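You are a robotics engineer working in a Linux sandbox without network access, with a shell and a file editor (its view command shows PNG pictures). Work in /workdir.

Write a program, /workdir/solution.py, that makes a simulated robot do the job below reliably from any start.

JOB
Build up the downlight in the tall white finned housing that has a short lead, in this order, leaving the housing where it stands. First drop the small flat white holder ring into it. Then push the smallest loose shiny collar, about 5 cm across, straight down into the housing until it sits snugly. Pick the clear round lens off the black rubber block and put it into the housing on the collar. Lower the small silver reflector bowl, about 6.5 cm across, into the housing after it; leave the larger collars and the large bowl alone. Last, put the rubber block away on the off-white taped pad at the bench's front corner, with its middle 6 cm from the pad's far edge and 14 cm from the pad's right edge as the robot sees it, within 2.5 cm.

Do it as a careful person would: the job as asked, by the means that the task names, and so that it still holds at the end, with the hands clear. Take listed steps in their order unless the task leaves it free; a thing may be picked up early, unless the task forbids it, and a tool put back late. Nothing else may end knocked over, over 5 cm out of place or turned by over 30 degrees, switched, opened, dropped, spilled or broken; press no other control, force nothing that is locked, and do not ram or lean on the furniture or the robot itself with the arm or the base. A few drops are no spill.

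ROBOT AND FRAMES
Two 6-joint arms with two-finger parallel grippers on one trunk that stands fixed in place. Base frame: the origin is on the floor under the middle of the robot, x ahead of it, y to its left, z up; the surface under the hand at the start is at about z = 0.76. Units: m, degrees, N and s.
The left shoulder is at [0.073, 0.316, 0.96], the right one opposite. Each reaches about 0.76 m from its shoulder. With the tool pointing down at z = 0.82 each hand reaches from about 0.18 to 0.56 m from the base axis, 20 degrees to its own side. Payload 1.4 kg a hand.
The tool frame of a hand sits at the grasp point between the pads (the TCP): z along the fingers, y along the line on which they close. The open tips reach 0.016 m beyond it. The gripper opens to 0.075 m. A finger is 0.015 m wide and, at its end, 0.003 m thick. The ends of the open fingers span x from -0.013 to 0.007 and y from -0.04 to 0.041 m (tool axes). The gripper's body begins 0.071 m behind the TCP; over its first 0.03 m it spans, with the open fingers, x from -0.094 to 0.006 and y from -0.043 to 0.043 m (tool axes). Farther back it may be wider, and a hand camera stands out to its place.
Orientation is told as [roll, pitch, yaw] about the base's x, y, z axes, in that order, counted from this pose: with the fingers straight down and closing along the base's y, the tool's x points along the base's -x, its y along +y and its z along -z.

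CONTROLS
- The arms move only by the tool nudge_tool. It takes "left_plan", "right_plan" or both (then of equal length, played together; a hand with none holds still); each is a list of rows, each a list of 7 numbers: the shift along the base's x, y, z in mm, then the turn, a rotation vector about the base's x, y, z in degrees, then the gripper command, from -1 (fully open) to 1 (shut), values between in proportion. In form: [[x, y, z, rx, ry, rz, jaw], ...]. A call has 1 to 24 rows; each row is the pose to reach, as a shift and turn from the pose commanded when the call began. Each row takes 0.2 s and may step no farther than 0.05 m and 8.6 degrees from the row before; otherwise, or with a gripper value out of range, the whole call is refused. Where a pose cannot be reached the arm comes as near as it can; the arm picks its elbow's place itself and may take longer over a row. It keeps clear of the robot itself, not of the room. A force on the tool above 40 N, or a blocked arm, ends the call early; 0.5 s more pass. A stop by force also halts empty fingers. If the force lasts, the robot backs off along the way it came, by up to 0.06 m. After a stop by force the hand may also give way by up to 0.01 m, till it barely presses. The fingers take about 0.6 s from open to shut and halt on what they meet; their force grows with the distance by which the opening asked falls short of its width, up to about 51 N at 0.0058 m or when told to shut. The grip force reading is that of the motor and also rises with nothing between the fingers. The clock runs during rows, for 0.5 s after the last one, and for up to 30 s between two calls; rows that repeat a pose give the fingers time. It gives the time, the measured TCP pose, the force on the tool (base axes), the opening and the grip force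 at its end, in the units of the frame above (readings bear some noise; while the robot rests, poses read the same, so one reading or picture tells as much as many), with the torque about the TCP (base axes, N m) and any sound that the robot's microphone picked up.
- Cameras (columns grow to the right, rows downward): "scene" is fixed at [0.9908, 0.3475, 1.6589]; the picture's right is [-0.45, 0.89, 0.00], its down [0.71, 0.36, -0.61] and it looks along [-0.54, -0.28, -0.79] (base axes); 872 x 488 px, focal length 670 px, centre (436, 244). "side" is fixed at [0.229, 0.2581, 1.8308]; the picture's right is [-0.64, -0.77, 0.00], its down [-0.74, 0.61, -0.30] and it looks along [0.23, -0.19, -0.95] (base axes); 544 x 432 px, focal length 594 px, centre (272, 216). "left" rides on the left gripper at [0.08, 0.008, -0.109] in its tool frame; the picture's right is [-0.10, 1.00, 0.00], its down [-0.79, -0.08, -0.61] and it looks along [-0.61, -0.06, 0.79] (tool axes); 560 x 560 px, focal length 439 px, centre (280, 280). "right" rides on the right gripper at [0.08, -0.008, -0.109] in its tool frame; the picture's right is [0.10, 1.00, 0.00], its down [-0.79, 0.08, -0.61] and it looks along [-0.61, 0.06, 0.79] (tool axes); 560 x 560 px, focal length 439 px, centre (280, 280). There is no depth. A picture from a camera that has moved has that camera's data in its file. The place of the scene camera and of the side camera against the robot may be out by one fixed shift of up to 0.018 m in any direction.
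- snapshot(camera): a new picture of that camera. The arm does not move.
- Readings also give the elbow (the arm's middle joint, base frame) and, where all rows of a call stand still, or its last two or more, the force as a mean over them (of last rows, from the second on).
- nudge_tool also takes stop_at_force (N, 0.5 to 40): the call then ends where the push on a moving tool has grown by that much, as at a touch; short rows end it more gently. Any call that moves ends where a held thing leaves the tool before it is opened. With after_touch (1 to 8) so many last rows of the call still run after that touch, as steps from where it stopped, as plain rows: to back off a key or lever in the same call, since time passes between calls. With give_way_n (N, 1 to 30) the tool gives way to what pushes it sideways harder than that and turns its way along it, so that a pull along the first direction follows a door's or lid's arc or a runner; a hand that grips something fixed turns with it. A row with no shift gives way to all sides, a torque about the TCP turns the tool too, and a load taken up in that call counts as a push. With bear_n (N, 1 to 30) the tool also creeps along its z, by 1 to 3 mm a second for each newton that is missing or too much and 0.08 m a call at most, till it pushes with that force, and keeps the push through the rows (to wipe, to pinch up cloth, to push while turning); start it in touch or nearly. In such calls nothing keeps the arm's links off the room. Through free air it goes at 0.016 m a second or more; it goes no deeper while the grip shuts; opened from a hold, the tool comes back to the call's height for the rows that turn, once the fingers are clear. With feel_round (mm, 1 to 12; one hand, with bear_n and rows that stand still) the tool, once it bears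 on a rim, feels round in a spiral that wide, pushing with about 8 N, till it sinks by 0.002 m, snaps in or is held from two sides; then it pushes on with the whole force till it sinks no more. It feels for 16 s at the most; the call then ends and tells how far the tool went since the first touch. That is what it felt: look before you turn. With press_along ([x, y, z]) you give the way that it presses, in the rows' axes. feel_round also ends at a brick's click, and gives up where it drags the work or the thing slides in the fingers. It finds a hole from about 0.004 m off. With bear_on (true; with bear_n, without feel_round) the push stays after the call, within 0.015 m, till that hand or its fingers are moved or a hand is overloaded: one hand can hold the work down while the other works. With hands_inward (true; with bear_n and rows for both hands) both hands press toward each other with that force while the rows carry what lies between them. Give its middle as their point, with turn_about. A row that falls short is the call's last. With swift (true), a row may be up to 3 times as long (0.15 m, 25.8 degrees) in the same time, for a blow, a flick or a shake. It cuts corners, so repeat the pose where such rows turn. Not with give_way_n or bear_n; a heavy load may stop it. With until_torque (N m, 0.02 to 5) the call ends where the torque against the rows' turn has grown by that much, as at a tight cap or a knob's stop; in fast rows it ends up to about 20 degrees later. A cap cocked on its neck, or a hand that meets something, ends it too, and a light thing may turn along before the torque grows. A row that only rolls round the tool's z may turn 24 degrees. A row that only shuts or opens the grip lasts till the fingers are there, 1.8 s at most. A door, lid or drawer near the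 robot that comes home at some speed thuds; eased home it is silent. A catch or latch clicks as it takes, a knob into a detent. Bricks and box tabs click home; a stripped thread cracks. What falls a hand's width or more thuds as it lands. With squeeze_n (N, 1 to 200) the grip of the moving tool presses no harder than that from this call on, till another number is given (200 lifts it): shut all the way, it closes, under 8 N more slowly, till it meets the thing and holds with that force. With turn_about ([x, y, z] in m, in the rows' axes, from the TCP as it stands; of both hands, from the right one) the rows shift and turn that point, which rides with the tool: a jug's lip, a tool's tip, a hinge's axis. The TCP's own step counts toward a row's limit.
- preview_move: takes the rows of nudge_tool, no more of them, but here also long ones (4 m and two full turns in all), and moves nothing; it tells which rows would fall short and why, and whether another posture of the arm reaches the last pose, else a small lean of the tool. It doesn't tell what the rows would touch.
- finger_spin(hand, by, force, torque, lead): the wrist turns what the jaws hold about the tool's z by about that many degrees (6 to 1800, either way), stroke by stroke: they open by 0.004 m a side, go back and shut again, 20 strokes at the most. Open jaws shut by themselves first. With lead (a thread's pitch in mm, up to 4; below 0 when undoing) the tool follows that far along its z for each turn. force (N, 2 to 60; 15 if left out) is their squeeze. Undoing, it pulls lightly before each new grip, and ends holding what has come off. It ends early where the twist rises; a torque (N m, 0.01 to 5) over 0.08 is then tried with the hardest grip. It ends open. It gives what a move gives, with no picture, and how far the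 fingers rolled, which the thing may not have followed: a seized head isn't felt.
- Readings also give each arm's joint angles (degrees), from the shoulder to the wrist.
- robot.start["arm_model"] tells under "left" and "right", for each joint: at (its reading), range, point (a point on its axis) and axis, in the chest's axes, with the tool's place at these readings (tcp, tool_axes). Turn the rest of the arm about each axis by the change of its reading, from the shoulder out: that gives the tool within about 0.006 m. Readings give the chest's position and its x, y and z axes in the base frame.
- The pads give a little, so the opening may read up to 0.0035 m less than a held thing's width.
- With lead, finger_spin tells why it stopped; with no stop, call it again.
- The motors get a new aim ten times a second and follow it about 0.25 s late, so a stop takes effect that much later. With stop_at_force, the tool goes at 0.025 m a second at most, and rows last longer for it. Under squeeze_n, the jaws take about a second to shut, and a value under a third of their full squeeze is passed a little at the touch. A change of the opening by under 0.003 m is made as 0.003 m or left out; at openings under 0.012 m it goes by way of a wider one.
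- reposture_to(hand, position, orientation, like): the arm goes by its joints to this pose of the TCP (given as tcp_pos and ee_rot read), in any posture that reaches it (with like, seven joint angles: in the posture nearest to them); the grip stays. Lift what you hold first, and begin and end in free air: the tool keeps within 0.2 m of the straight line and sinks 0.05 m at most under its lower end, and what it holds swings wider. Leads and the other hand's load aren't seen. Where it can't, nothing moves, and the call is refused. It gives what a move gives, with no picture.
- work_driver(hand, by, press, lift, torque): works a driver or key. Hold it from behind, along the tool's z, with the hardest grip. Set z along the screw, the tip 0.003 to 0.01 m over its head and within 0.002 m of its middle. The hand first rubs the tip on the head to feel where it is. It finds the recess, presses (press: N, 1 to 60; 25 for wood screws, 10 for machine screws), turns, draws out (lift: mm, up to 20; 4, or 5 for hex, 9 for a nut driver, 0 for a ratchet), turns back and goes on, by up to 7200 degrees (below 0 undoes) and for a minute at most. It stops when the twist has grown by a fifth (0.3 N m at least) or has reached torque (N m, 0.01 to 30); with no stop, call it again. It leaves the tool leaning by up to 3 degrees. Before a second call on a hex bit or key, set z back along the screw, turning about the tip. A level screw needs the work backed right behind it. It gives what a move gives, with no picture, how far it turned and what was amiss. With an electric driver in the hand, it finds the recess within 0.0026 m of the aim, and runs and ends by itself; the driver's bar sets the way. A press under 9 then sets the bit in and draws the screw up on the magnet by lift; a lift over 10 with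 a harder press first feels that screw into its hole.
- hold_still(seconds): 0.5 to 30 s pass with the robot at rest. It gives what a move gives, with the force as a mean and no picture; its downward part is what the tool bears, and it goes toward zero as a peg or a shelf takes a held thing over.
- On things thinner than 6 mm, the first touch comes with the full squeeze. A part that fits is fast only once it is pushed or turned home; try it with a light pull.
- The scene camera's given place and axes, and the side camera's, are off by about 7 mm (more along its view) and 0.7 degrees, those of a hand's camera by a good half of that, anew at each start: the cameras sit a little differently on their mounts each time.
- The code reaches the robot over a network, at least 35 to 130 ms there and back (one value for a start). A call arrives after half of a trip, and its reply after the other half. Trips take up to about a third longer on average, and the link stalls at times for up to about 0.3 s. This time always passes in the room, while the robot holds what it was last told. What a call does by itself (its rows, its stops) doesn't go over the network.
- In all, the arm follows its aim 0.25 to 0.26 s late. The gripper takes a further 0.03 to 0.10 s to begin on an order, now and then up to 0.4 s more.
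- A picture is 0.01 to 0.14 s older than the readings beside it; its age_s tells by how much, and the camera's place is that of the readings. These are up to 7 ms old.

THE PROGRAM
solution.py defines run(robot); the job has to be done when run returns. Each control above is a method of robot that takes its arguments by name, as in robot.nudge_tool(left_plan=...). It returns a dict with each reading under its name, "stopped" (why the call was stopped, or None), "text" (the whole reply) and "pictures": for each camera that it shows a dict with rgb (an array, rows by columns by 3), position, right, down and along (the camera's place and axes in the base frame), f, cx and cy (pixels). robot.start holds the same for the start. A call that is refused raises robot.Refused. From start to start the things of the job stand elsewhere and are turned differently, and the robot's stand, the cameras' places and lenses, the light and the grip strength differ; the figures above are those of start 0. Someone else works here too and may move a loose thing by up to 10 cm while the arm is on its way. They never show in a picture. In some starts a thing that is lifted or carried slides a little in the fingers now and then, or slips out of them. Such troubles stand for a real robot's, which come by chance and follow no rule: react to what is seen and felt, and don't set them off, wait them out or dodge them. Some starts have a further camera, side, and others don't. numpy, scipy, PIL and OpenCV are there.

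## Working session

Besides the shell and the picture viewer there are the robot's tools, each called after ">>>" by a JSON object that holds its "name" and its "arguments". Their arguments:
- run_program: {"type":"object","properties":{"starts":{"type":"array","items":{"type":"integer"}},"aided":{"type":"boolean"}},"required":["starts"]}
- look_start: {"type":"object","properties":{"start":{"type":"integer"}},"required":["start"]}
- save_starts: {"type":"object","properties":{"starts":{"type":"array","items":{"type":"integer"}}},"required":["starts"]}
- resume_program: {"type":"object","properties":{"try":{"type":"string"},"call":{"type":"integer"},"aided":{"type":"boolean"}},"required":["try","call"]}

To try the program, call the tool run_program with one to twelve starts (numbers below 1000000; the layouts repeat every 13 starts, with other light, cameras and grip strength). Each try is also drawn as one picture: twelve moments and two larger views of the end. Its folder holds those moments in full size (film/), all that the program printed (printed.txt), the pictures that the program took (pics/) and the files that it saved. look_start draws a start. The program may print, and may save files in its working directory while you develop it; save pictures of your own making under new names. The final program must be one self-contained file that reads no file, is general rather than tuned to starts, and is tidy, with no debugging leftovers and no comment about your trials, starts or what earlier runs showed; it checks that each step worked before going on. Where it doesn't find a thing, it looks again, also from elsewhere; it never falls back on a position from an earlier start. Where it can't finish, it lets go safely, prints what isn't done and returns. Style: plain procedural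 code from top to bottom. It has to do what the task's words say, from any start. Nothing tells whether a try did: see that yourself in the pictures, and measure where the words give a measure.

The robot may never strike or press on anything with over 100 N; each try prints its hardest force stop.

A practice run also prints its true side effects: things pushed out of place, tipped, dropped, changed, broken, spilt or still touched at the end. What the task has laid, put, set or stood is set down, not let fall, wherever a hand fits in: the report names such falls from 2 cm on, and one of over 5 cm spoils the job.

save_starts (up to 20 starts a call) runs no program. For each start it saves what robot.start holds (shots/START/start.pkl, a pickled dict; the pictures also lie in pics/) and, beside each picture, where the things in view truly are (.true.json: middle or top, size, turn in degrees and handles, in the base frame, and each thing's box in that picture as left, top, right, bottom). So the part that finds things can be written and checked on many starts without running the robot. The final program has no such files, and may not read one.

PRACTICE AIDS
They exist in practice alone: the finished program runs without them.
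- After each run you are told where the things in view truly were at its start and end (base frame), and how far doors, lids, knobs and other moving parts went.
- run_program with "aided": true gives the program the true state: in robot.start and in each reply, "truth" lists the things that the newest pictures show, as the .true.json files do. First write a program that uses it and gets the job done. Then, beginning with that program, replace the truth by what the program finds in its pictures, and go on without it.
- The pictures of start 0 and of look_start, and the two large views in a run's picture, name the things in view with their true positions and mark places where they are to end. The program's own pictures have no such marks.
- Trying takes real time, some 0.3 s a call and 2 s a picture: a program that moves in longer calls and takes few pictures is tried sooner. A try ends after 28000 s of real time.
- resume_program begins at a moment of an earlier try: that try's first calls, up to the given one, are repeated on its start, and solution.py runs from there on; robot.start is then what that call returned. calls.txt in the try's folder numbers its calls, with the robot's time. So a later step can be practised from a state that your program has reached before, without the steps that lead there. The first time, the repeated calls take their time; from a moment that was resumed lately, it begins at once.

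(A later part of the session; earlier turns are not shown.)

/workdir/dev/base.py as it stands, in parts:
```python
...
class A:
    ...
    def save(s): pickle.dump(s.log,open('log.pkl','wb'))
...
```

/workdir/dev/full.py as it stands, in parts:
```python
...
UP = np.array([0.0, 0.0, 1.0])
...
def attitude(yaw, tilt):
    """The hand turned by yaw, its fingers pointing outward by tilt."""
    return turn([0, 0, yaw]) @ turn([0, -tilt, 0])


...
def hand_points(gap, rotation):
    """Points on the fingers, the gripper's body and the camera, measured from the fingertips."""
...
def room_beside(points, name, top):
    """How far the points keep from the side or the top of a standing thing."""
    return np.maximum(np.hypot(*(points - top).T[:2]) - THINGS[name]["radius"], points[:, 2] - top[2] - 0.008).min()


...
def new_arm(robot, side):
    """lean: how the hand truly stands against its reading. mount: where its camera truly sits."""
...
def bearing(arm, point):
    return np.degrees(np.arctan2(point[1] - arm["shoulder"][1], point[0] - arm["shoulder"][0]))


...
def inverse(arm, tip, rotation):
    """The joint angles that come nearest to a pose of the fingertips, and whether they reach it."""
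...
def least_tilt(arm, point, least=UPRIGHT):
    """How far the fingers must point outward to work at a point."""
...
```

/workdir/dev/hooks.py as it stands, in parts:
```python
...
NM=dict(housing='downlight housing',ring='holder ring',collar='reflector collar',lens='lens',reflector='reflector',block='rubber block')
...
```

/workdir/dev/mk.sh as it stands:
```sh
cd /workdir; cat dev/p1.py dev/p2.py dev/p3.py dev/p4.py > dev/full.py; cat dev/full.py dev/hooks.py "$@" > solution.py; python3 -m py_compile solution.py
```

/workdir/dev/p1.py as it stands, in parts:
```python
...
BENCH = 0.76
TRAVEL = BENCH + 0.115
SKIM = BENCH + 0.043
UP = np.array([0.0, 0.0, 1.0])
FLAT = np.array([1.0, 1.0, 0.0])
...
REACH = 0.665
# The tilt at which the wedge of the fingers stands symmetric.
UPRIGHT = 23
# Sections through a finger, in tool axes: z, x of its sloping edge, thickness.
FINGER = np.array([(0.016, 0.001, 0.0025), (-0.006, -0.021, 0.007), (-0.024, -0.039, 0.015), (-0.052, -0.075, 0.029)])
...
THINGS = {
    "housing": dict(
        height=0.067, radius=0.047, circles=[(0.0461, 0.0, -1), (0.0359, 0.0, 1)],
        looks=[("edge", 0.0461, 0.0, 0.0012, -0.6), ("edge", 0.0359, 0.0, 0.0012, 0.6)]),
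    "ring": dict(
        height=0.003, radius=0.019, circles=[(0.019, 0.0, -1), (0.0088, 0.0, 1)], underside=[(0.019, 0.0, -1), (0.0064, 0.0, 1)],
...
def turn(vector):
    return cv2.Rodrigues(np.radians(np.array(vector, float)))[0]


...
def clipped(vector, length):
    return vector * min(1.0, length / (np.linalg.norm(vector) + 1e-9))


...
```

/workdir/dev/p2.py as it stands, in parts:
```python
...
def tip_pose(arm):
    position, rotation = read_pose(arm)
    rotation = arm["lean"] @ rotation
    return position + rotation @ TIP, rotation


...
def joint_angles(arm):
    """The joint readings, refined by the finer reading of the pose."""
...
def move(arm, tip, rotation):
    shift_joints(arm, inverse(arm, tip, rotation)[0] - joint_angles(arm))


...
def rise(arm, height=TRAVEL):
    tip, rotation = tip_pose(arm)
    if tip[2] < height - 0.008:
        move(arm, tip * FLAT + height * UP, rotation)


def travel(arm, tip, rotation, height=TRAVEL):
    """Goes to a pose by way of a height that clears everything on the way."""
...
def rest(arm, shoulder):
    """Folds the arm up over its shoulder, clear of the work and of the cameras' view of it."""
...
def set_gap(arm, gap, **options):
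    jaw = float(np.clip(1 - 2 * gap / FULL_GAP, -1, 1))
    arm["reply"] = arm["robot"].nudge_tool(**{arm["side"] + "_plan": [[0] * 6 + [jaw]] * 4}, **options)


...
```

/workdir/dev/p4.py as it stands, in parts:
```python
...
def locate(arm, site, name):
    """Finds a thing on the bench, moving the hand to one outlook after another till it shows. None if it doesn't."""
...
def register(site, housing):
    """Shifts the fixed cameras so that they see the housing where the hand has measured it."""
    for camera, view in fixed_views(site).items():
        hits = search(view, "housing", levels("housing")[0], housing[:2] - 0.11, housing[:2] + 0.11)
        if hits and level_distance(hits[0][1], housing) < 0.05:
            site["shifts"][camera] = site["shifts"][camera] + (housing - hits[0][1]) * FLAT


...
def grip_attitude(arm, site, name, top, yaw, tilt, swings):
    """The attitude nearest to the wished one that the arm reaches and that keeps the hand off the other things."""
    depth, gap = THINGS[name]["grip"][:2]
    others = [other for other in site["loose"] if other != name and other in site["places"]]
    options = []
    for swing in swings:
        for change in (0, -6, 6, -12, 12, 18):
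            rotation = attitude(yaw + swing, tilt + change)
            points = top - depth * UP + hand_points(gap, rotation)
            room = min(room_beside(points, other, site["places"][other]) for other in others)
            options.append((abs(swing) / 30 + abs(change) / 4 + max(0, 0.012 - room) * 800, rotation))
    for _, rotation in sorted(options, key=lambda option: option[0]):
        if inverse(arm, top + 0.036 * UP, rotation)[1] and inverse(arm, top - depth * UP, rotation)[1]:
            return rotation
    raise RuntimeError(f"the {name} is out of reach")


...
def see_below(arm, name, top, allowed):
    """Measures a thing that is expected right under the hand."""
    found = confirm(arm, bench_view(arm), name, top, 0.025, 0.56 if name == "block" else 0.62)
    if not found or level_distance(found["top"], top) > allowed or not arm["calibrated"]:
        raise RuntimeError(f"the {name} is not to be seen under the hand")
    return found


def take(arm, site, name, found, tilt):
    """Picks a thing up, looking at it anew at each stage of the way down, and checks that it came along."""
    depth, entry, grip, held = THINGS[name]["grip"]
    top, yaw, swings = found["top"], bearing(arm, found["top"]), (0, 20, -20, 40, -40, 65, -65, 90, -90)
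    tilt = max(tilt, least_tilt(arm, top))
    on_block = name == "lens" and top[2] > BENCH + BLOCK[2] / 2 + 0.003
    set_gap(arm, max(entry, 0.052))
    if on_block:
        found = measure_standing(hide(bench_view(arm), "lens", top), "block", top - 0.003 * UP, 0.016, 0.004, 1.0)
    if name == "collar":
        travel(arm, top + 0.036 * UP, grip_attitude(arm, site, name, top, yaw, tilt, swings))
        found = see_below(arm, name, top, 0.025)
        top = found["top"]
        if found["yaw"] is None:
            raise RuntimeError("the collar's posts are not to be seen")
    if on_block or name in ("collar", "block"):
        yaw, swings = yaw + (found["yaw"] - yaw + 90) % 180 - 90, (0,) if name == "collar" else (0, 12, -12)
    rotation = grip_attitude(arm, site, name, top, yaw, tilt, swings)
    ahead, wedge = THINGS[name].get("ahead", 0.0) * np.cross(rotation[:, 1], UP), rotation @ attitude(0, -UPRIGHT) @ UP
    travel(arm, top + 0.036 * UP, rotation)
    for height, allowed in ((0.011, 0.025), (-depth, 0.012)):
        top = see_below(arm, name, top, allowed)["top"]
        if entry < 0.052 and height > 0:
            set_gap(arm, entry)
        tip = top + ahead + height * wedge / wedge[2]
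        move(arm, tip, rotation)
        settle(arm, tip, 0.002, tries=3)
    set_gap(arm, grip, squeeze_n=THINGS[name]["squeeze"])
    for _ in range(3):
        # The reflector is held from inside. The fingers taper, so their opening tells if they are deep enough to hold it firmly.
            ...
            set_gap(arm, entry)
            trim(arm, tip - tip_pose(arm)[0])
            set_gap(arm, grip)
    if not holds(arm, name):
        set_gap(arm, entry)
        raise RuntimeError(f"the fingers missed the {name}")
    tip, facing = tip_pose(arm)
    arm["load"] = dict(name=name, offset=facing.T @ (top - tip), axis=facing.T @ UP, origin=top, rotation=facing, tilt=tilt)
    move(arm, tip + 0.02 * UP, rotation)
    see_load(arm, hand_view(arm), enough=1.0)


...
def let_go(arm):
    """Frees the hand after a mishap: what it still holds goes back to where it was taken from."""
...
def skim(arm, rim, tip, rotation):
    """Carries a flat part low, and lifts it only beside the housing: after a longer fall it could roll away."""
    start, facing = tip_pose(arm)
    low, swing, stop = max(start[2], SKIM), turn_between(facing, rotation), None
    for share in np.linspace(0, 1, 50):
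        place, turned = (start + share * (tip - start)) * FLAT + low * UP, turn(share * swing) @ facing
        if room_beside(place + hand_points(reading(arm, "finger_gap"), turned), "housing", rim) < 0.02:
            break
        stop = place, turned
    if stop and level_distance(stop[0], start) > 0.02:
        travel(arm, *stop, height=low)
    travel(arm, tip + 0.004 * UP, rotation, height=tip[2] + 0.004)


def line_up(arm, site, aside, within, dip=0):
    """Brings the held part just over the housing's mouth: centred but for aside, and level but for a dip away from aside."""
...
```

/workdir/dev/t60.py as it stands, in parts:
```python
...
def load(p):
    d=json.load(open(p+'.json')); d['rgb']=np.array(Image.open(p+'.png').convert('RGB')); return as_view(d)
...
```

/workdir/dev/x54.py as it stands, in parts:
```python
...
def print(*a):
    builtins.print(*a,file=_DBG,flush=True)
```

```bash
cd /workdir; head -12 runs/108_start29/dbg.txt | cut -c1-170; ls shots | head -30 | tr '\n' ' '; cat > dev/t63.py <<'EOF'
import pickle,sys
exec(open('dev/full.py').read())
np.set_printoptions(precision=1,suppress=True)
class R: pass
r=R(); r.start=pickle.load(open('shots/0/start.pkl','rb'))
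arm=new_arm(r,'left')
H=np.array([0.4667,0.0988,0.8316]); top=np.array([0.4954,0.1398,0.7681])
yaw=bearing(arm,top); print(yaw,least_tilt(arm,top))
for swing in (0,20,-20,40,-40,65,-65,90,-90,-110,110):
    row=[]
    for change in (-23,-18,-12,-6,0,6,12,18,24):
        rot=attitude(yaw+swing,23+change); pts=top-0.0045*UP+hand_points(0.052,rot)
        ok=inverse(arm,top+0.036*UP,rot)[1] and inverse(arm,top-0.0045*UP,rot)[1]
        row.append('%4.0f%s'%(room_beside(pts,'housing',H)*1e3,' ' if ok else 'x'))
    print('%4d'%swing,*row)
print(np.array(arm['model']['range']))
EOF
python3 dev/t63.py
```

```text
> locate ['housing'] t=0.0 call=0
      . 3 travel<look_at tip [281.6 383.2 992. ] F [2.9 2.2 1.4] gap 75.0/0  H [467 103 794] t0
      . 4 travel<look_at tip [347.5 257.2 980.6] F [-0.8  0.4 -0.6] gap 75.0/0  H [467 103 794] t0
      . 5 move<travel tip [412.8 130.5 970.8] F [-8.8  3.9 -3.9] gap 75.0/0  H [467 103 794] t0
> calibrate_mount [] t=5.1 call=6
<  tip [412.8 130.5 970.8] gap 75.0 F [-8.8  3.9 -3.9] True
   [0] confirm housing [474.7  92.7 835.8] d [-6.8  4.7  8.8] tilt [-2.2 -3. ]  q 0.90 err [  7.7 -10.3   8.8]
> build_in ['ring'] t=5.1 call=9
> locate ['ring'] t=5.1 call=9
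      . 12 travel<look_at tip [471.1 237.7 935.1] F [2.8 0.1 2.1] gap 75.0/0  H [467 103 794] t0
      . 13 move<travel tip [528.4 341.8 903.3] F [-11.1  -0.7  -2.8] gap 75.0/0  H [467 103 794] t0
   [1] confirm ring [589.3 350.6 771.8] d [-6.2  0.1  8.8] tilt [ 0.9 -0.5]  q 1.00 err [2.3 7.6 8.8]
0 1 10 11 12 13 14 15 16 17 18 19 2 20 21 22 23 24 25 26 27 28 29 3 30 31 32 33 34 35 -20.203522492398527 23
   0  -34   -36   -38   -39   -38   -36   -34   -32   -31 
  20  -20   -24   -29   -33   -37   -40   -44   -46   -46 
 -20  -36   -34   -31   -27   -27   -30   -32   -33   -32 
  40   -8   -13   -19   -24   -28   -32   -36   -40   -43 
 -40  -34   -35   -36   -38   -37   -35   -33   -30   -25 
  65    3    -2    -8   -14   -18   -23   -26   -29   -30 
 -65  -41   -40   -37   -33   -29   -25   -20   -15   -11 
  90    1    -4   -11   -16   -21   -25   -29   -32   -34 
 -90  -34   -32   -28   -25   -21   -16   -11    -6     1 
-110  -26   -25   -23   -20   -16   -12x   -7x   -2x    5x
 110   -8   -13   -19   -24   -28   -32x  -36x  -40x  -43x
[[-148.  173.]
 [ -88.  118.]
 [   0.    0.]
 [   2.  175.]
 [ -88.   88.]
 [   2.  178.]
 [-118.  118.]]
```

```bash
cd /workdir; cat > /tmp/ed.py <<'EOF'
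def sub(path, a, b):
    s=open(path).read(); assert s.count(a)==1,(path,a,s.count(a)); open(path,'w').write(s.replace(a,b))
sub('dev/p1.py','SKIM = BENCH + 0.043\n','')
sub('dev/p4.py','max(start[2], SKIM)','max(start[2], rim[2] - 0.024)')
sub('dev/p4.py','''            rotation = attitude(yaw + swing, tilt + change)
''','''            rotation = attitude(yaw + swing, min(tilt + change, max(tilt, MOST_TILT)))
''')
sub('dev/p1.py','''# The tilt at which the wedge of the fingers stands symmetric.
UPRIGHT = 23
''','''# The tilt at which the wedge of the fingers stands symmetric, and that at which the camera nears the bench.
UPRIGHT, MOST_TILT = 23, 42
''')
sub('dev/p4.py','''(0, 20, -20, 40, -40, 65, -65, 90, -90)''','''(0, 20, -20, 40, -40, 65, -65, 90, -90, 105, -105)''')
sub('dev/p4.py','''    travel(arm, top + 0.036 * UP, rotation)
    for height, allowed in ((0.011, 0.025), (-depth, 0.012)):
''','''    # Beside the housing, the hand looks once more before it passes the rim, and draws the thing out from under that.
    away = (top - site["places"]["housing"]) * FLAT
    overlap = max(0.0, THINGS["housing"]["radius"] + THINGS[name]["radius"] + 0.012 - np.linalg.norm(away))
    if np.linalg.norm(away) < 0.1:
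        travel(arm, top + 0.08 * wedge / wedge[2], rotation)
        top = see_below(arm, name, top, 0.025)["top"]
        move(arm, top + 0.036 * wedge / wedge[2], rotation)
    else:
        travel(arm, top + 0.036 * UP, rotation)
    for height, allowed in ((0.011, 0.025), (-depth, 0.012)):
''')
sub('dev/p4.py','''    move(arm, tip + 0.02 * UP, rotation)
    see_load''','''    move(arm, tip + 0.02 * UP + clipped(away, overlap), rotation)
    see_load''')
EOF
python3 /tmp/ed.py; cat > dev/x55.py <<'EOF'

def _run(robot):
    left, right = new_arm(robot, "left"), new_arm(robot, "right"); arm=left; P=builtins.print
    left["inward"], right["inward"] = -1, 1
    site = dict(robot=robot, left=left, right=right, places={}, aside=np.zeros(3),loose=["housing", "ring", "reflector", "lens", "collar"],
                hands={name: ["left"] for name in THINGS},shifts={camera: np.zeros(3) for camera in ("scene", "side") if camera in robot.start["pictures"]})
    if tip_pose(right)[0][1] > -0.25: rest(right, joint_angles(right)[0])
    register(site,locate(left, site, "housing")['top'])
    rng=np.random.default_rng(int(robot.start['left_tcp_pos'][0]*1e4))
    def truth():
        T=_R['T']; h=T[NM['housing']]; r=T.get(NM['ring'])
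        if not r: return 'unseen'
        v=np.array(r['centre'])-h['centre']
        return 'd%.0f a%.0f t%s'%(np.hypot(*v[:2])*1e3,(np.degrees(np.arctan2(v[1],v[0]))-bearing(arm,h['centre'])+180)%360-180,r.get('tilt'))
    def H(): h=_R['T'][NM['housing']]; return np.array(h['centre'][:2])*1e3
    fails=0
    for k in range(12):
        s=''
        try:
            found=locate(arm,site,'ring'); s=truth(); h0=H()
            if not found: P(s,'not found'); break
            take(arm,site,'ring',found,max(least_tilt(arm,site['places']['housing']),least_tilt(arm,found['top'])))
            r=arm['load']['rotation']; z=r@UP; s+=' sw%.0f ti%.0f'%((np.degrees(np.arctan2(-r[0,1],r[1,1]))-bearing(arm,found['top'])+180)%360-180,np.degrees(np.arccos(z[2])))
            site['places'].pop('ring')
            line_up(arm,site,np.zeros(3),0.004)
            P(s,'-> ok',truth().split()[-1],'H%.0f'%np.linalg.norm(H()-h0)); fails=0
            tip,rot=tip_pose(arm); a=rng.uniform(40,150)
            move(arm,tip+0.004*UP+turn([0,0,bearing(arm,tip)+a])@[rng.uniform(.066,.08),0,0],rot)
            set_gap(arm,0.06); arm['load']=None; rise(arm)
        except (RuntimeError,robot.Refused) as t:
            P(s,'->',str(t)[-100:][:75],'H%.0f'%np.linalg.norm(H()-h0)); let_go(arm); fails+=1
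            if fails>2: break
def print(*a):
    builtins.print(*a,file=_DBG,flush=True)
EOF
sh dev/mk.sh dev/x55.py
```

```text
(no output)
```

>>> {"name": "run_program", "arguments": {"starts": [282,283,284,285,286,287], "aided": true}}

```text
start 282: the program ran to its end; ended at 210 s after 210 calls; force stops 2, the hardest at 40 N; side effects: none; picture: runs/109_start282/film.png
truly, at the start (base frame, m): holder ring middle [0.62, 0.364, 0.762], turned 21.0 degrees; downlight housing middle [0.62, 0.203, 0.794], turned -34.0 degrees; reflector collar middle [0.41, 0.09, 0.774], turned -90.0 degrees; first housing mouth top [0.62, 0.203, 0.775], turned -26.0 degrees; lens middle [0.39, 0.19, 0.785], turned -90.0 degrees; reflector middle [0.43, 0.29, 0.776], turned -90.0 degrees; rubber block middle [0.39, 0.19, 0.772], turned -90.0 degrees; taped work pad top [0.384, -0.132, 0.762], turned -90.0 degrees; right driver bit middle [0.375, -0.255, 0.917], turned to -0.0 degrees (shut 0.0, open 360.0); right torque collar middle [0.375, -0.255, 0.971], turned to 60.0 degrees (shut 0.0, open 200.0); tape roll middle [0.499, -0.318, 0.786], turned -90.0 degrees; LED test bulb middle [0.417, -0.451, 0.69], turned 0.0 degrees; right start lever middle [0.388, -0.276, 1.057], turned to -0.0 degrees (shut 0.0, open 4.0); rail light plug middle [0.554, -0.461, 0.701], turned 180.0 degrees; electric screwdriver middle [0.376, -0.255, 1.085], turned -60.0 degrees; tissue paper middle [0.314, -0.165, 0.762], its own corners [[0.274, -0.146, 0.762], [0.295, -0.205, 0.762], [0.353, -0.183, 0.762], [0.332, -0.125, 0.762]], 100% lying open
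truly, at the end (base frame, m): holder ring middle [0.706, 0.259, 0.762], turned 85.0 degrees; downlight housing middle [0.641, 0.185, 0.794], turned -45.0 degrees; reflector collar middle [0.41, 0.09, 0.774], turned -90.0 degrees; first housing mouth top [0.641, 0.185, 0.775], turned -37.0 degrees; lens middle [0.39, 0.19, 0.785], turned -90.0 degrees; reflector middle [0.43, 0.29, 0.776], turned -90.0 degrees; rubber block middle [0.39, 0.19, 0.772], turned -90.0 degrees; taped work pad top [0.384, -0.132, 0.762], turned -90.0 degrees; right driver bit middle [0.375, -0.255, 0.917], turned to -0.0 degrees (shut 0.0, open 360.0); right torque collar middle [0.375, -0.255, 0.971], turned to 60.0 degrees (shut 0.0, open 200.0); tape roll middle [0.499, -0.318, 0.786], turned -90.0 degrees; downlight lead middle [0.604, 0.155, 0.764]; LED test bulb middle [0.417, -0.451, 0.69], turned 0.0 degrees; lead connector middle [0.565, 0.154, 0.763], turned -96.0 degrees; right start lever middle [0.388, -0.276, 1.057], turned to -0.0 degrees (shut 0.0, open 4.0); rail light plug middle [0.554, -0.461, 0.701], turned 180.0 degrees
truly, parts that move: right driver bit turns from 0 (shut) to 360 (open) degrees: -0 at the start, -0 to -0 on the way, -0 at the end; right torque collar turns from 0 (shut) to 200 (open) degrees: 60 at the start, 60 to 60 on the way, 60 at the end; right start lever turns from 0 (shut) to 4 (open) degrees: -0 at the start, -0 to -0 on the way, -0 at the end; first housing left screw turns from 1800 (shut) to 0 (open) degrees: 0 at the start, 0 to 0 on the way, -0 at the end
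d161 a100 t0 sw0 ti25 -> ok t1 H0
d78 a134 t0 sw-65 ti37 -> ok t1 H0
d66 a80 t0 -> the fingers missed the ring H27
d54 a81 t0 -> its limit at 40 N (the readings are from after the stop); the commanded pos H0
d54 a81 t0 sw-40 ti42 -> ok t0 H27
d81 a74 t0 -> stopped (left hand): the held thing left the tool; the commanded pose is no H6
d84 a72 t0 -> the fingers missed the ring H12
d94 a68 t0 -> the fingers missed the ring H0

start 283: the program ran to its end; ended at 95 s after 104 calls; force stops 0; side effects: none; picture: runs/109_start283/film.png
truly, at the start (base frame, m): holder ring middle [0.58, 0.275, 0.762], turned 167.0 degrees; downlight housing middle [0.516, 0.05, 0.794], turned 4.0 degrees; reflector collar middle [0.41, -0.01, 0.774], turned -90.0 degrees; first housing mouth top [0.516, 0.05, 0.775], turned 12.0 degrees; lens middle [0.39, 0.09, 0.785], turned -90.0 degrees; reflector middle [0.43, 0.19, 0.776], turned -90.0 degrees; rubber block middle [0.39, 0.09, 0.772], turned -90.0 degrees; taped work pad top [0.384, -0.232, 0.762], turned -90.0 degrees; right torque collar middle [0.375, -0.355, 0.971], turned to 60.0 degrees (shut 0.0, open 200.0); electric screwdriver middle [0.376, -0.355, 1.085], turned -60.0 degrees; tissue paper middle [0.36, 0.306, 0.762], its own corners [[0.351, 0.303, 0.764], [0.356, 0.297, 0.76], [0.369, 0.308, 0.76], [0.363, 0.315, 0.76]], 100% lying open; tissue paper middle [0.314, -0.265, 0.762], its own corners [[0.274, -0.246, 0.762], [0.295, -0.305, 0.762], [0.353, -0.283, 0.762], [0.332, -0.225, 0.762]], 100% lying open; right driver bit middle [0.374, -0.355, 0.917], turned to -0.0 degrees (shut 0.0, open 360.0); large reflector collar middle [0.418, 0.652, 0.78], turned -22.0 degrees; lead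 connector middle [0.502, -0.036, 0.763], turned -27.0 degrees; downlight lead middle [0.516, 0.0, 0.764]
truly, at the end (base frame, m): holder ring middle [0.564, 0.112, 0.762], turned -48.0 degrees; downlight housing middle [0.515, 0.051, 0.794], turned 4.0 degrees; reflector collar middle [0.41, -0.01, 0.774], turned -90.0 degrees; first housing mouth top [0.515, 0.051, 0.775], turned 12.0 degrees; lens middle [0.39, 0.09, 0.785], turned -90.0 degrees; reflector middle [0.43, 0.19, 0.776], turned -90.0 degrees; rubber block middle [0.39, 0.09, 0.772], turned -90.0 degrees; taped work pad top [0.384, -0.232, 0.762], turned -90.0 degrees; downlight lead middle [0.516, 0.002, 0.764]; lead connector middle [0.501, -0.035, 0.763], turned -27.0 degrees; electric screwdriver middle [0.376, -0.355, 1.085], turned -60.0 degrees; screw bag middle [0.672, -0.111, 0.784]; right torque collar middle [0.375, -0.355, 0.971], turned to 60.0 degrees (shut 0.0, open 200.0); tissue paper middle [0.36, 0.306, 0.762], its own corners [[0.351, 0.303, 0.764], [0.356, 0.297, 0.76], [0.369, 0.308, 0.76], [0.363, 0.315, 0.76]], 100% lying open; right driver bit middle [0.374, -0.355, 0.917], turned to -0.0 degrees (shut 0.0, open 360.0); small downlight housing middle [0.541, -0.219, 0.783], turned -90.0 degrees
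truly, parts that move: right torque collar turns from 0 (shut) to 200 (open) degrees: 60 at the start, 60 to 60 on the way, 60 at the end; right driver bit turns from 0 (shut) to 360 (open) degrees: -0 at the start, -0 to -0 on the way, -0 at the end
d234 a103 t0 sw0 ti23 -> ok t2 H0
d96 a150 t180 sw-40 ti23 -> ok t179 H0
d78 a80 t180 -> the ring is not to be seen under the hand H0
d78 a80 t180 -> the ring is not to be seen under the hand H0
d78 a80 t180 -> the ring is not to be seen under the hand H0

start 284: the simulator could not run this start; take another

start 285: the program ran to its end; ended at 230 s after 245 calls; force stops 0; side effects: none; picture: runs/109_start285/film.png
truly, at the start (base frame, m): holder ring middle [0.437, 0.376, 0.762], turned 149.0 degrees; downlight housing middle [0.575, 0.148, 0.794], turned 71.0 degrees; reflector collar middle [0.41, 0.09, 0.774], turned -90.0 degrees; first housing mouth top [0.575, 0.148, 0.775], turned 79.0 degrees; lens middle [0.39, 0.19, 0.785], turned -90.0 degrees; reflector middle [0.43, 0.29, 0.776], turned -90.0 degrees; rubber block middle [0.39, 0.19, 0.772], turned -90.0 degrees; taped work pad top [0.384, -0.132, 0.762], turned -90.0 degrees; right driver bit middle [0.375, -0.255, 0.917], turned to -0.0 degrees (shut 0.0, open 360.0); right torque collar middle [0.375, -0.255, 0.971], turned to 60.0 degrees (shut 0.0, open 200.0); tape roll middle [0.499, -0.318, 0.786], turned -90.0 degrees; LED test bulb middle [0.417, -0.451, 0.69], turned 0.0 degrees; right start lever middle [0.388, -0.276, 1.057], turned to -0.0 degrees (shut 0.0, open 4.0); rail light plug middle [0.554, -0.461, 0.701], turned 180.0 degrees; electric screwdriver middle [0.376, -0.255, 1.085], turned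 -60.0 degrees; tissue paper middle [0.314, -0.165, 0.762], its own corners [[0.274, -0.146, 0.762], [0.295, -0.205, 0.762], [0.353, -0.183, 0.762], [0.332, -0.125, 0.762]], 100% lying open
truly, at the end (base frame, m): holder ring middle [0.61, 0.208, 0.762], turned -38.0 degrees; downlight housing middle [0.575, 0.148, 0.794], turned 71.0 degrees; reflector collar middle [0.41, 0.09, 0.774], turned -90.0 degrees; first housing mouth top [0.575, 0.148, 0.775], turned 79.0 degrees; lens middle [0.39, 0.19, 0.785], turned -90.0 degrees; reflector middle [0.43, 0.29, 0.776], turned -90.0 degrees; rubber block middle [0.39, 0.19, 0.772], turned -90.0 degrees; taped work pad top [0.384, -0.132, 0.762], turned -90.0 degrees; downlight lead middle [0.621, 0.129, 0.764]; right driver bit middle [0.375, -0.255, 0.917], turned to -0.0 degrees (shut 0.0, open 360.0); lead connector middle [0.649, 0.102, 0.763], turned 41.0 degrees; right torque collar middle [0.375, -0.255, 0.971], turned to 60.0 degrees (shut 0.0, open 200.0); tape roll middle [0.499, -0.318, 0.786], turned -90.0 degrees; LED test bulb middle [0.417, -0.451, 0.69], turned 0.0 degrees; right start lever middle [0.388, -0.276, 1.057], turned to -0.0 degrees (shut 0.0, open 4.0); screw bag middle [0.673, -0.012, 0.783]
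truly, parts that move: right driver bit turns from 0 (shut) to 360 (open) degrees: -0 at the start, -0 to -0 on the way, -0 at the end; right torque collar turns from 0 (shut) to 200 (open) degrees: 60 at the start, 60 to 60 on the way, 60 at the end; right start lever turns from 0 (shut) to 4 (open) degrees: -0 at the start, -0 to -0 on the way, -0 at the end; right direction switch slides from 0 (shut) to 10 (open) mm: -0 at the start, -0 to -0 on the way, -0 at the end; test lamp switch turns from -11 (shut) to 11 (open) degrees: -11 at the start, -11 to -11 on the way, -11 at the end
d267 a138 t0 sw-20 ti23 -> ok t3 H0
d80 a116 t0 -> stopped (left hand): the held thing left the tool; the commanded pose is no H0
d74 a116 t0 -> the fingers missed the ring H0
d60 a110 t0 sw-65 ti41 -> ok t1 H0
d68 a132 t0 sw-65 ti41 -> ok t1 H0
d68 a89 t0 sw-65 ti41 -> ok t1 H0
d69 a76 t0 -> the ring is not to be seen under the hand H0
d69 a76 t0 -> the ring is not to be seen under the hand H0
d69 a76 t0 -> the ring is not to be seen under the hand H0

start 286: the program ran to its end; ended at 288 s after 309 calls; force stops 2, the hardest at 40 N; side effects: none; picture: runs/109_start286/film.png
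truly, at the start (base frame, m): holder ring middle [0.568, 0.358, 0.762], turned 149.0 degrees; downlight housing middle [0.655, 0.204, 0.794], turned -23.0 degrees; reflector collar middle [0.46, 0.14, 0.774], turned -90.0 degrees; first housing mouth top [0.655, 0.204, 0.775], turned -15.0 degrees; lens middle [0.44, 0.24, 0.785], turned -90.0 degrees; reflector middle [0.48, 0.34, 0.776], turned -90.0 degrees; rubber block middle [0.44, 0.24, 0.772], turned -90.0 degrees; taped work pad top [0.434, -0.082, 0.762], turned -90.0 degrees; right driver bit middle [0.425, -0.205, 0.917], turned to -0.0 degrees (shut 0.0, open 360.0); right torque collar middle [0.425, -0.205, 0.971], turned to 60.0 degrees (shut 0.0, open 200.0); tape roll middle [0.549, -0.268, 0.786], turned -90.0 degrees; right start lever middle [0.438, -0.226, 1.057], turned to -0.0 degrees (shut 0.0, open 4.0); tissue paper middle [0.364, -0.115, 0.762], its own corners [[0.324, -0.096, 0.762], [0.345, -0.155, 0.762], [0.403, -0.133, 0.762], [0.382, -0.075, 0.762]], 100% lying open; LED test bulb middle [0.467, -0.401, 0.69], turned 0.0 degrees; electric screwdriver middle [0.426, -0.205, 1.085], turned -60.0 degrees; right direction switch middle [0.404, -0.218, 1.143], slid to -0.0 (shut 0.0, open 0.01)
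truly, at the end (base frame, m): holder ring middle [0.698, 0.237, 0.762], turned 14.0 degrees; downlight housing middle [0.654, 0.178, 0.794], turned -27.0 degrees; reflector collar middle [0.46, 0.14, 0.774], turned -90.0 degrees; first housing mouth top [0.654, 0.178, 0.775], turned -19.0 degrees; reflector middle [0.48, 0.34, 0.776], turned -90.0 degrees; rubber block middle [0.44, 0.24, 0.772], turned -90.0 degrees; taped work pad top [0.434, -0.082, 0.762], turned -90.0 degrees; right driver bit middle [0.425, -0.205, 0.917], turned to -0.0 degrees (shut 0.0, open 360.0); right torque collar middle [0.425, -0.205, 0.971], turned to 60.0 degrees (shut 0.0, open 200.0); downlight lead middle [0.628, 0.137, 0.764]; tape roll middle [0.549, -0.268, 0.786], turned -90.0 degrees; right start lever middle [0.438, -0.226, 1.057], turned to -0.0 degrees (shut 0.0, open 4.0); lead connector middle [0.593, 0.119, 0.763], turned -69.0 degrees; screw bag middle [0.722, 0.039, 0.784]; tissue paper middle [0.364, -0.115, 0.762], its own corners [[0.324, -0.096, 0.762], [0.345, -0.155, 0.762], [0.403, -0.133, 0.762], [0.382, -0.075, 0.762]], 100% lying open; LED test bulb middle [0.467, -0.401, 0.69], turned 0.0 degrees
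truly, parts that move: right driver bit turns from 0 (shut) to 360 (open) degrees: -0 at the start, -0 to -0 on the way, -0 at the end; right torque collar turns from 0 (shut) to 200 (open) degrees: 60 at the start, 60 to 60 on the way, 60 at the end; right start lever turns from 0 (shut) to 4 (open) degrees: -0 at the start, -0 to -0 on the way, -0 at the end; right direction switch slides from 0 (shut) to 10 (open) mm: -0 at the start, -0 to -0 on the way, -0 at the end; first housing left screw turns from 1800 (shut) to 0 (open) degrees: -0 at the start, -0 to -0 on the way, 0 at the end
d177 a129 t0 sw-0 ti33 -> ok t2 H0
d83 a144 t0 sw-65 ti33 -> ok t1 H0
d87 a104 t0 -> the ring sits badly in the fingers H0
d84 a105 t0 sw-40 ti33 -> ok t0 H0
d75 a80 t0 sw-21 ti34 -> ok t1 H8
d68 a68 t0 -> its limit at 40 N (the readings are from after the stop); the commanded pos H0
d68 a68 t0 -> its limit at 40 N (the readings are from after the stop); the commanded pos H1
d69 a67 t0 sw-22 ti43 -> ok t1 H20
d81 a121 t0 -> stopped (left hand): the held thing left the tool; the commanded pose is no H0
d71 a120 t0 sw-65 ti40 -> ok t7 H0
d74 a110 t0 sw-40 ti42 -> ok t0 H0
d74 a147 t0 sw-40 ti34 -> ok t1 H0

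start 287: the program ran to its end; ended at 72 s after 69 calls; force stops 0; side effects: none; picture: runs/109_start287/film.png
truly, at the start (base frame, m): holder ring middle [0.569, 0.35, 0.762], turned 107.0 degrees; downlight housing middle [0.547, 0.088, 0.794], turned -76.0 degrees; reflector collar middle [0.36, 0.04, 0.774], turned -90.0 degrees; first housing mouth top [0.547, 0.088, 0.775], turned -68.0 degrees; lens middle [0.34, 0.14, 0.785], turned -90.0 degrees; reflector middle [0.38, 0.24, 0.776], turned -90.0 degrees; rubber block middle [0.34, 0.14, 0.772], turned -90.0 degrees; taped work pad top [0.334, -0.182, 0.762], turned -90.0 degrees; right driver bit middle [0.325, -0.305, 0.917], turned to -0.0 degrees (shut 0.0, open 360.0); tape roll middle [0.449, -0.368, 0.786], turned -90.0 degrees; right torque collar middle [0.325, -0.305, 0.971], turned to 60.0 degrees (shut 0.0, open 200.0); right start lever middle [0.338, -0.326, 1.057], turned to -0.0 degrees (shut 0.0, open 4.0); LED test bulb middle [0.367, -0.501, 0.69], turned 0.0 degrees; electric screwdriver middle [0.326, -0.305, 1.085], turned -60.0 degrees; rail light plug middle [0.504, -0.511, 0.701], turned 180.0 degrees; tissue paper middle [0.264, -0.215, 0.762], its own corners [[0.224, -0.196, 0.762], [0.245, -0.255, 0.762], [0.303, -0.233, 0.762], [0.282, -0.175, 0.762]], 100% lying open
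truly, at the end (base frame, m): holder ring middle [0.597, 0.135, 0.762], turned 75.0 degrees; downlight housing middle [0.547, 0.088, 0.794], turned -76.0 degrees; reflector collar middle [0.36, 0.04, 0.774], turned -90.0 degrees; first housing mouth top [0.547, 0.088, 0.775], turned -68.0 degrees; lens middle [0.34, 0.14, 0.785], turned -90.0 degrees; reflector middle [0.38, 0.24, 0.776], turned -90.0 degrees; rubber block middle [0.34, 0.14, 0.772], turned -90.0 degrees; taped work pad top [0.334, -0.182, 0.762], turned -90.0 degrees; tape roll middle [0.449, -0.368, 0.786], turned -90.0 degrees; right torque collar middle [0.325, -0.305, 0.971], turned to 60.0 degrees (shut 0.0, open 200.0); downlight lead middle [0.498, 0.078, 0.764]; right start lever middle [0.338, -0.326, 1.057], turned to -0.0 degrees (shut 0.0, open 4.0); lead connector middle [0.46, 0.086, 0.763], turned -106.0 degrees; LED test bulb middle [0.367, -0.501, 0.69], turned 0.0 degrees; screw bag middle [0.622, -0.061, 0.784]; electric screwdriver middle [0.326, -0.305, 1.085], turned -60.0 degrees
truly, parts that move: right driver bit turns from 0 (shut) to 360 (open) degrees: -0 at the start, -0 to -0 on the way, -0 at the end; right torque collar turns from 0 (shut) to 200 (open) degrees: 60 at the start, 60 to 60 on the way, 60 at the end; right start lever turns from 0 (shut) to 4 (open) degrees: -0 at the start, -0 to -0 on the way, -0 at the end
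d263 a109 t0 sw-0 ti23 -> ok t1 H0
d69 a67 t0 -> the ring is not to be seen under the hand H0
d69 a67 t0 -> the ring is not to be seen under the hand H0
d69 a67 t0 -> the ring is not to be seen under the hand H0
```

```bash
cd /workdir; ls runs | tail -6; for s in 283 287 285; do echo == $s; grep -B7 "raised take" runs/109_start$s/dbg.txt | sed 's/  */ /g' | cut -c1-150 | tail -9; ls runs/109_start$s/pics | grep png | tail -3 | tr '\n' ' '; done; python3 - <<'EOF'
from PIL import Image
import glob
m=Image.new('RGB',(1260,420))
for i,s in enumerate((283,287,285)):
    f=sorted(glob.glob('/workdir/runs/109_start%d/pics/*_left.png'%s))[-1]
    m.paste(Image.open(f).resize((420,420)),(420*i,0))
m.save('/tmp/m.png')
EOF
```

```text
108_start33
109_start282
109_start283
109_start285
109_start286
109_start287
== 283
--
 [21] confirm ring [561.3 113.2 765. ] d [-1.2 1.2 2. ] tilt [0. 0.] q 1.00 err [-2.7 1.2 2. ]
> take ['ring', 23] t=85.4 call=96
 . 97 gap>52.0 tip [500.8 137.5 901.1] F [ 1. -0.9 -0.4] gap 51.7/0 H [515 51 794] t0 rin-H [49 61] bot 760 t180
 . 98 travel<take tip [530.7 126.1 887.8] F [-11.8 5.9 -2.9] gap 51.7/0 H [515 51 794] t0 rin-H [49 61] bot 760 t180
 . 99 move<travel tip [549.8 117.6 881.5] F [-4.8 3.2 0.7] gap 51.7/0 H [515 51 794] t0 rin-H [49 61] bot 760 t180
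 . 100 move<travel tip [560.6 112.5 844.7] F [ 3.4 -1.9 0.3] gap 51.7/0 H [515 51 794] t0 rin-H [49 61] bot 760 t180
 [22] confirm ring [564.4 86.7 742.4] d [ 3.1 -26.4 -22.6] tilt [-1. 0.4] q 0.12 err [ 0.4 -25.3 -20.6]
< raised take RuntimeError('the ring is not to be seen under the hand')
106_side.png 109_left.png 115_left.png == 287
--
 . 61 move<travel tip [527. 158.4 897.8] F [-3.7 0.2 -2. ] gap 74.7/0 H [547 88 794] t0 rin-H [50 47] bot 760 t0
 [13] confirm ring [596.7 136.2 765.7] d [-1.8 0.2 2.7] tilt [-0.2 -0.3] q 1.00 err [-0.3 1.2 2.7]
> take ['ring', 23] t=62.4 call=62
 . 63 gap>52.0 tip [526.9 158.3 898.1] F [ 5. -0.8 1. ] gap 50.8/0 H [547 88 794] t0 rin-H [50 47] bot 760 t0
 . 64 move<travel tip [596.2 137.4 871.8] F [-7.6 2.3 -0.7] gap 50.8/0 H [547 88 794] t0 rin-H [50 47] bot 760 t0
 . 65 move<travel tip [595.7 137.7 846. ] F [-10.4 4.1 -0.2] gap 50.8/0 H [547 88 794] t0 rin-H [50 47] bot 760 t0
 [14] confirm ring [600.4 118.1 748.6] d [ 4.4 -18.6 -16.7] tilt [-0.1 0.7] q 0.15 err [ 3.4 -16.9 -14.4]
< raised take RuntimeError('the ring is not to be seen under the hand')
069_side.png 071_left.png 076_left.png == 285
--
 [52] confirm ring [608. 200.9 762.7] d [ 0.5 -1.1 -0.3] tilt [-0.8 0.3] q 1.00 err [-2. -7.1 -0.3]
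> take ['ring', 23] t=219.7 call=237
 . 238 gap>52.0 tip [535.5 211.6 895.7] F [ 1.2 -1.3 1.9] gap 50.9/0 H [575 148 794] t0 rin-H [35 60] bot 760 t0
 . 239 travel<take tip [568.2 205.3 883.4] F [-9.5 3.7 -1. ] gap 50.9/0 H [575 148 794] t0 rin-H [35 60] bot 760 t0
 . 240 move<travel tip [604.2 197.2 875. ] F [-11.4 4.1 -1.2] gap 50.9/0 H [575 148 794] t0 rin-H [35 60] bot 760 t0
 . 241 move<travel tip [602.2 197.1 840.2] F [2.8 0.3 0.4] gap 50.9/0 H [575 148 794] t0 rin-H [35 60] bot 760 t0
 [53] confirm ring [594.6 210.5 748.6] d [-14.2 7.4 -14.4] tilt [-0.8 0.4] q 0.15 err [-15.4 2.5 -14.4]
< raised take RuntimeError('the ring is not to be seen under the hand')
256_left.png 259_left.png 264_left.png 
```

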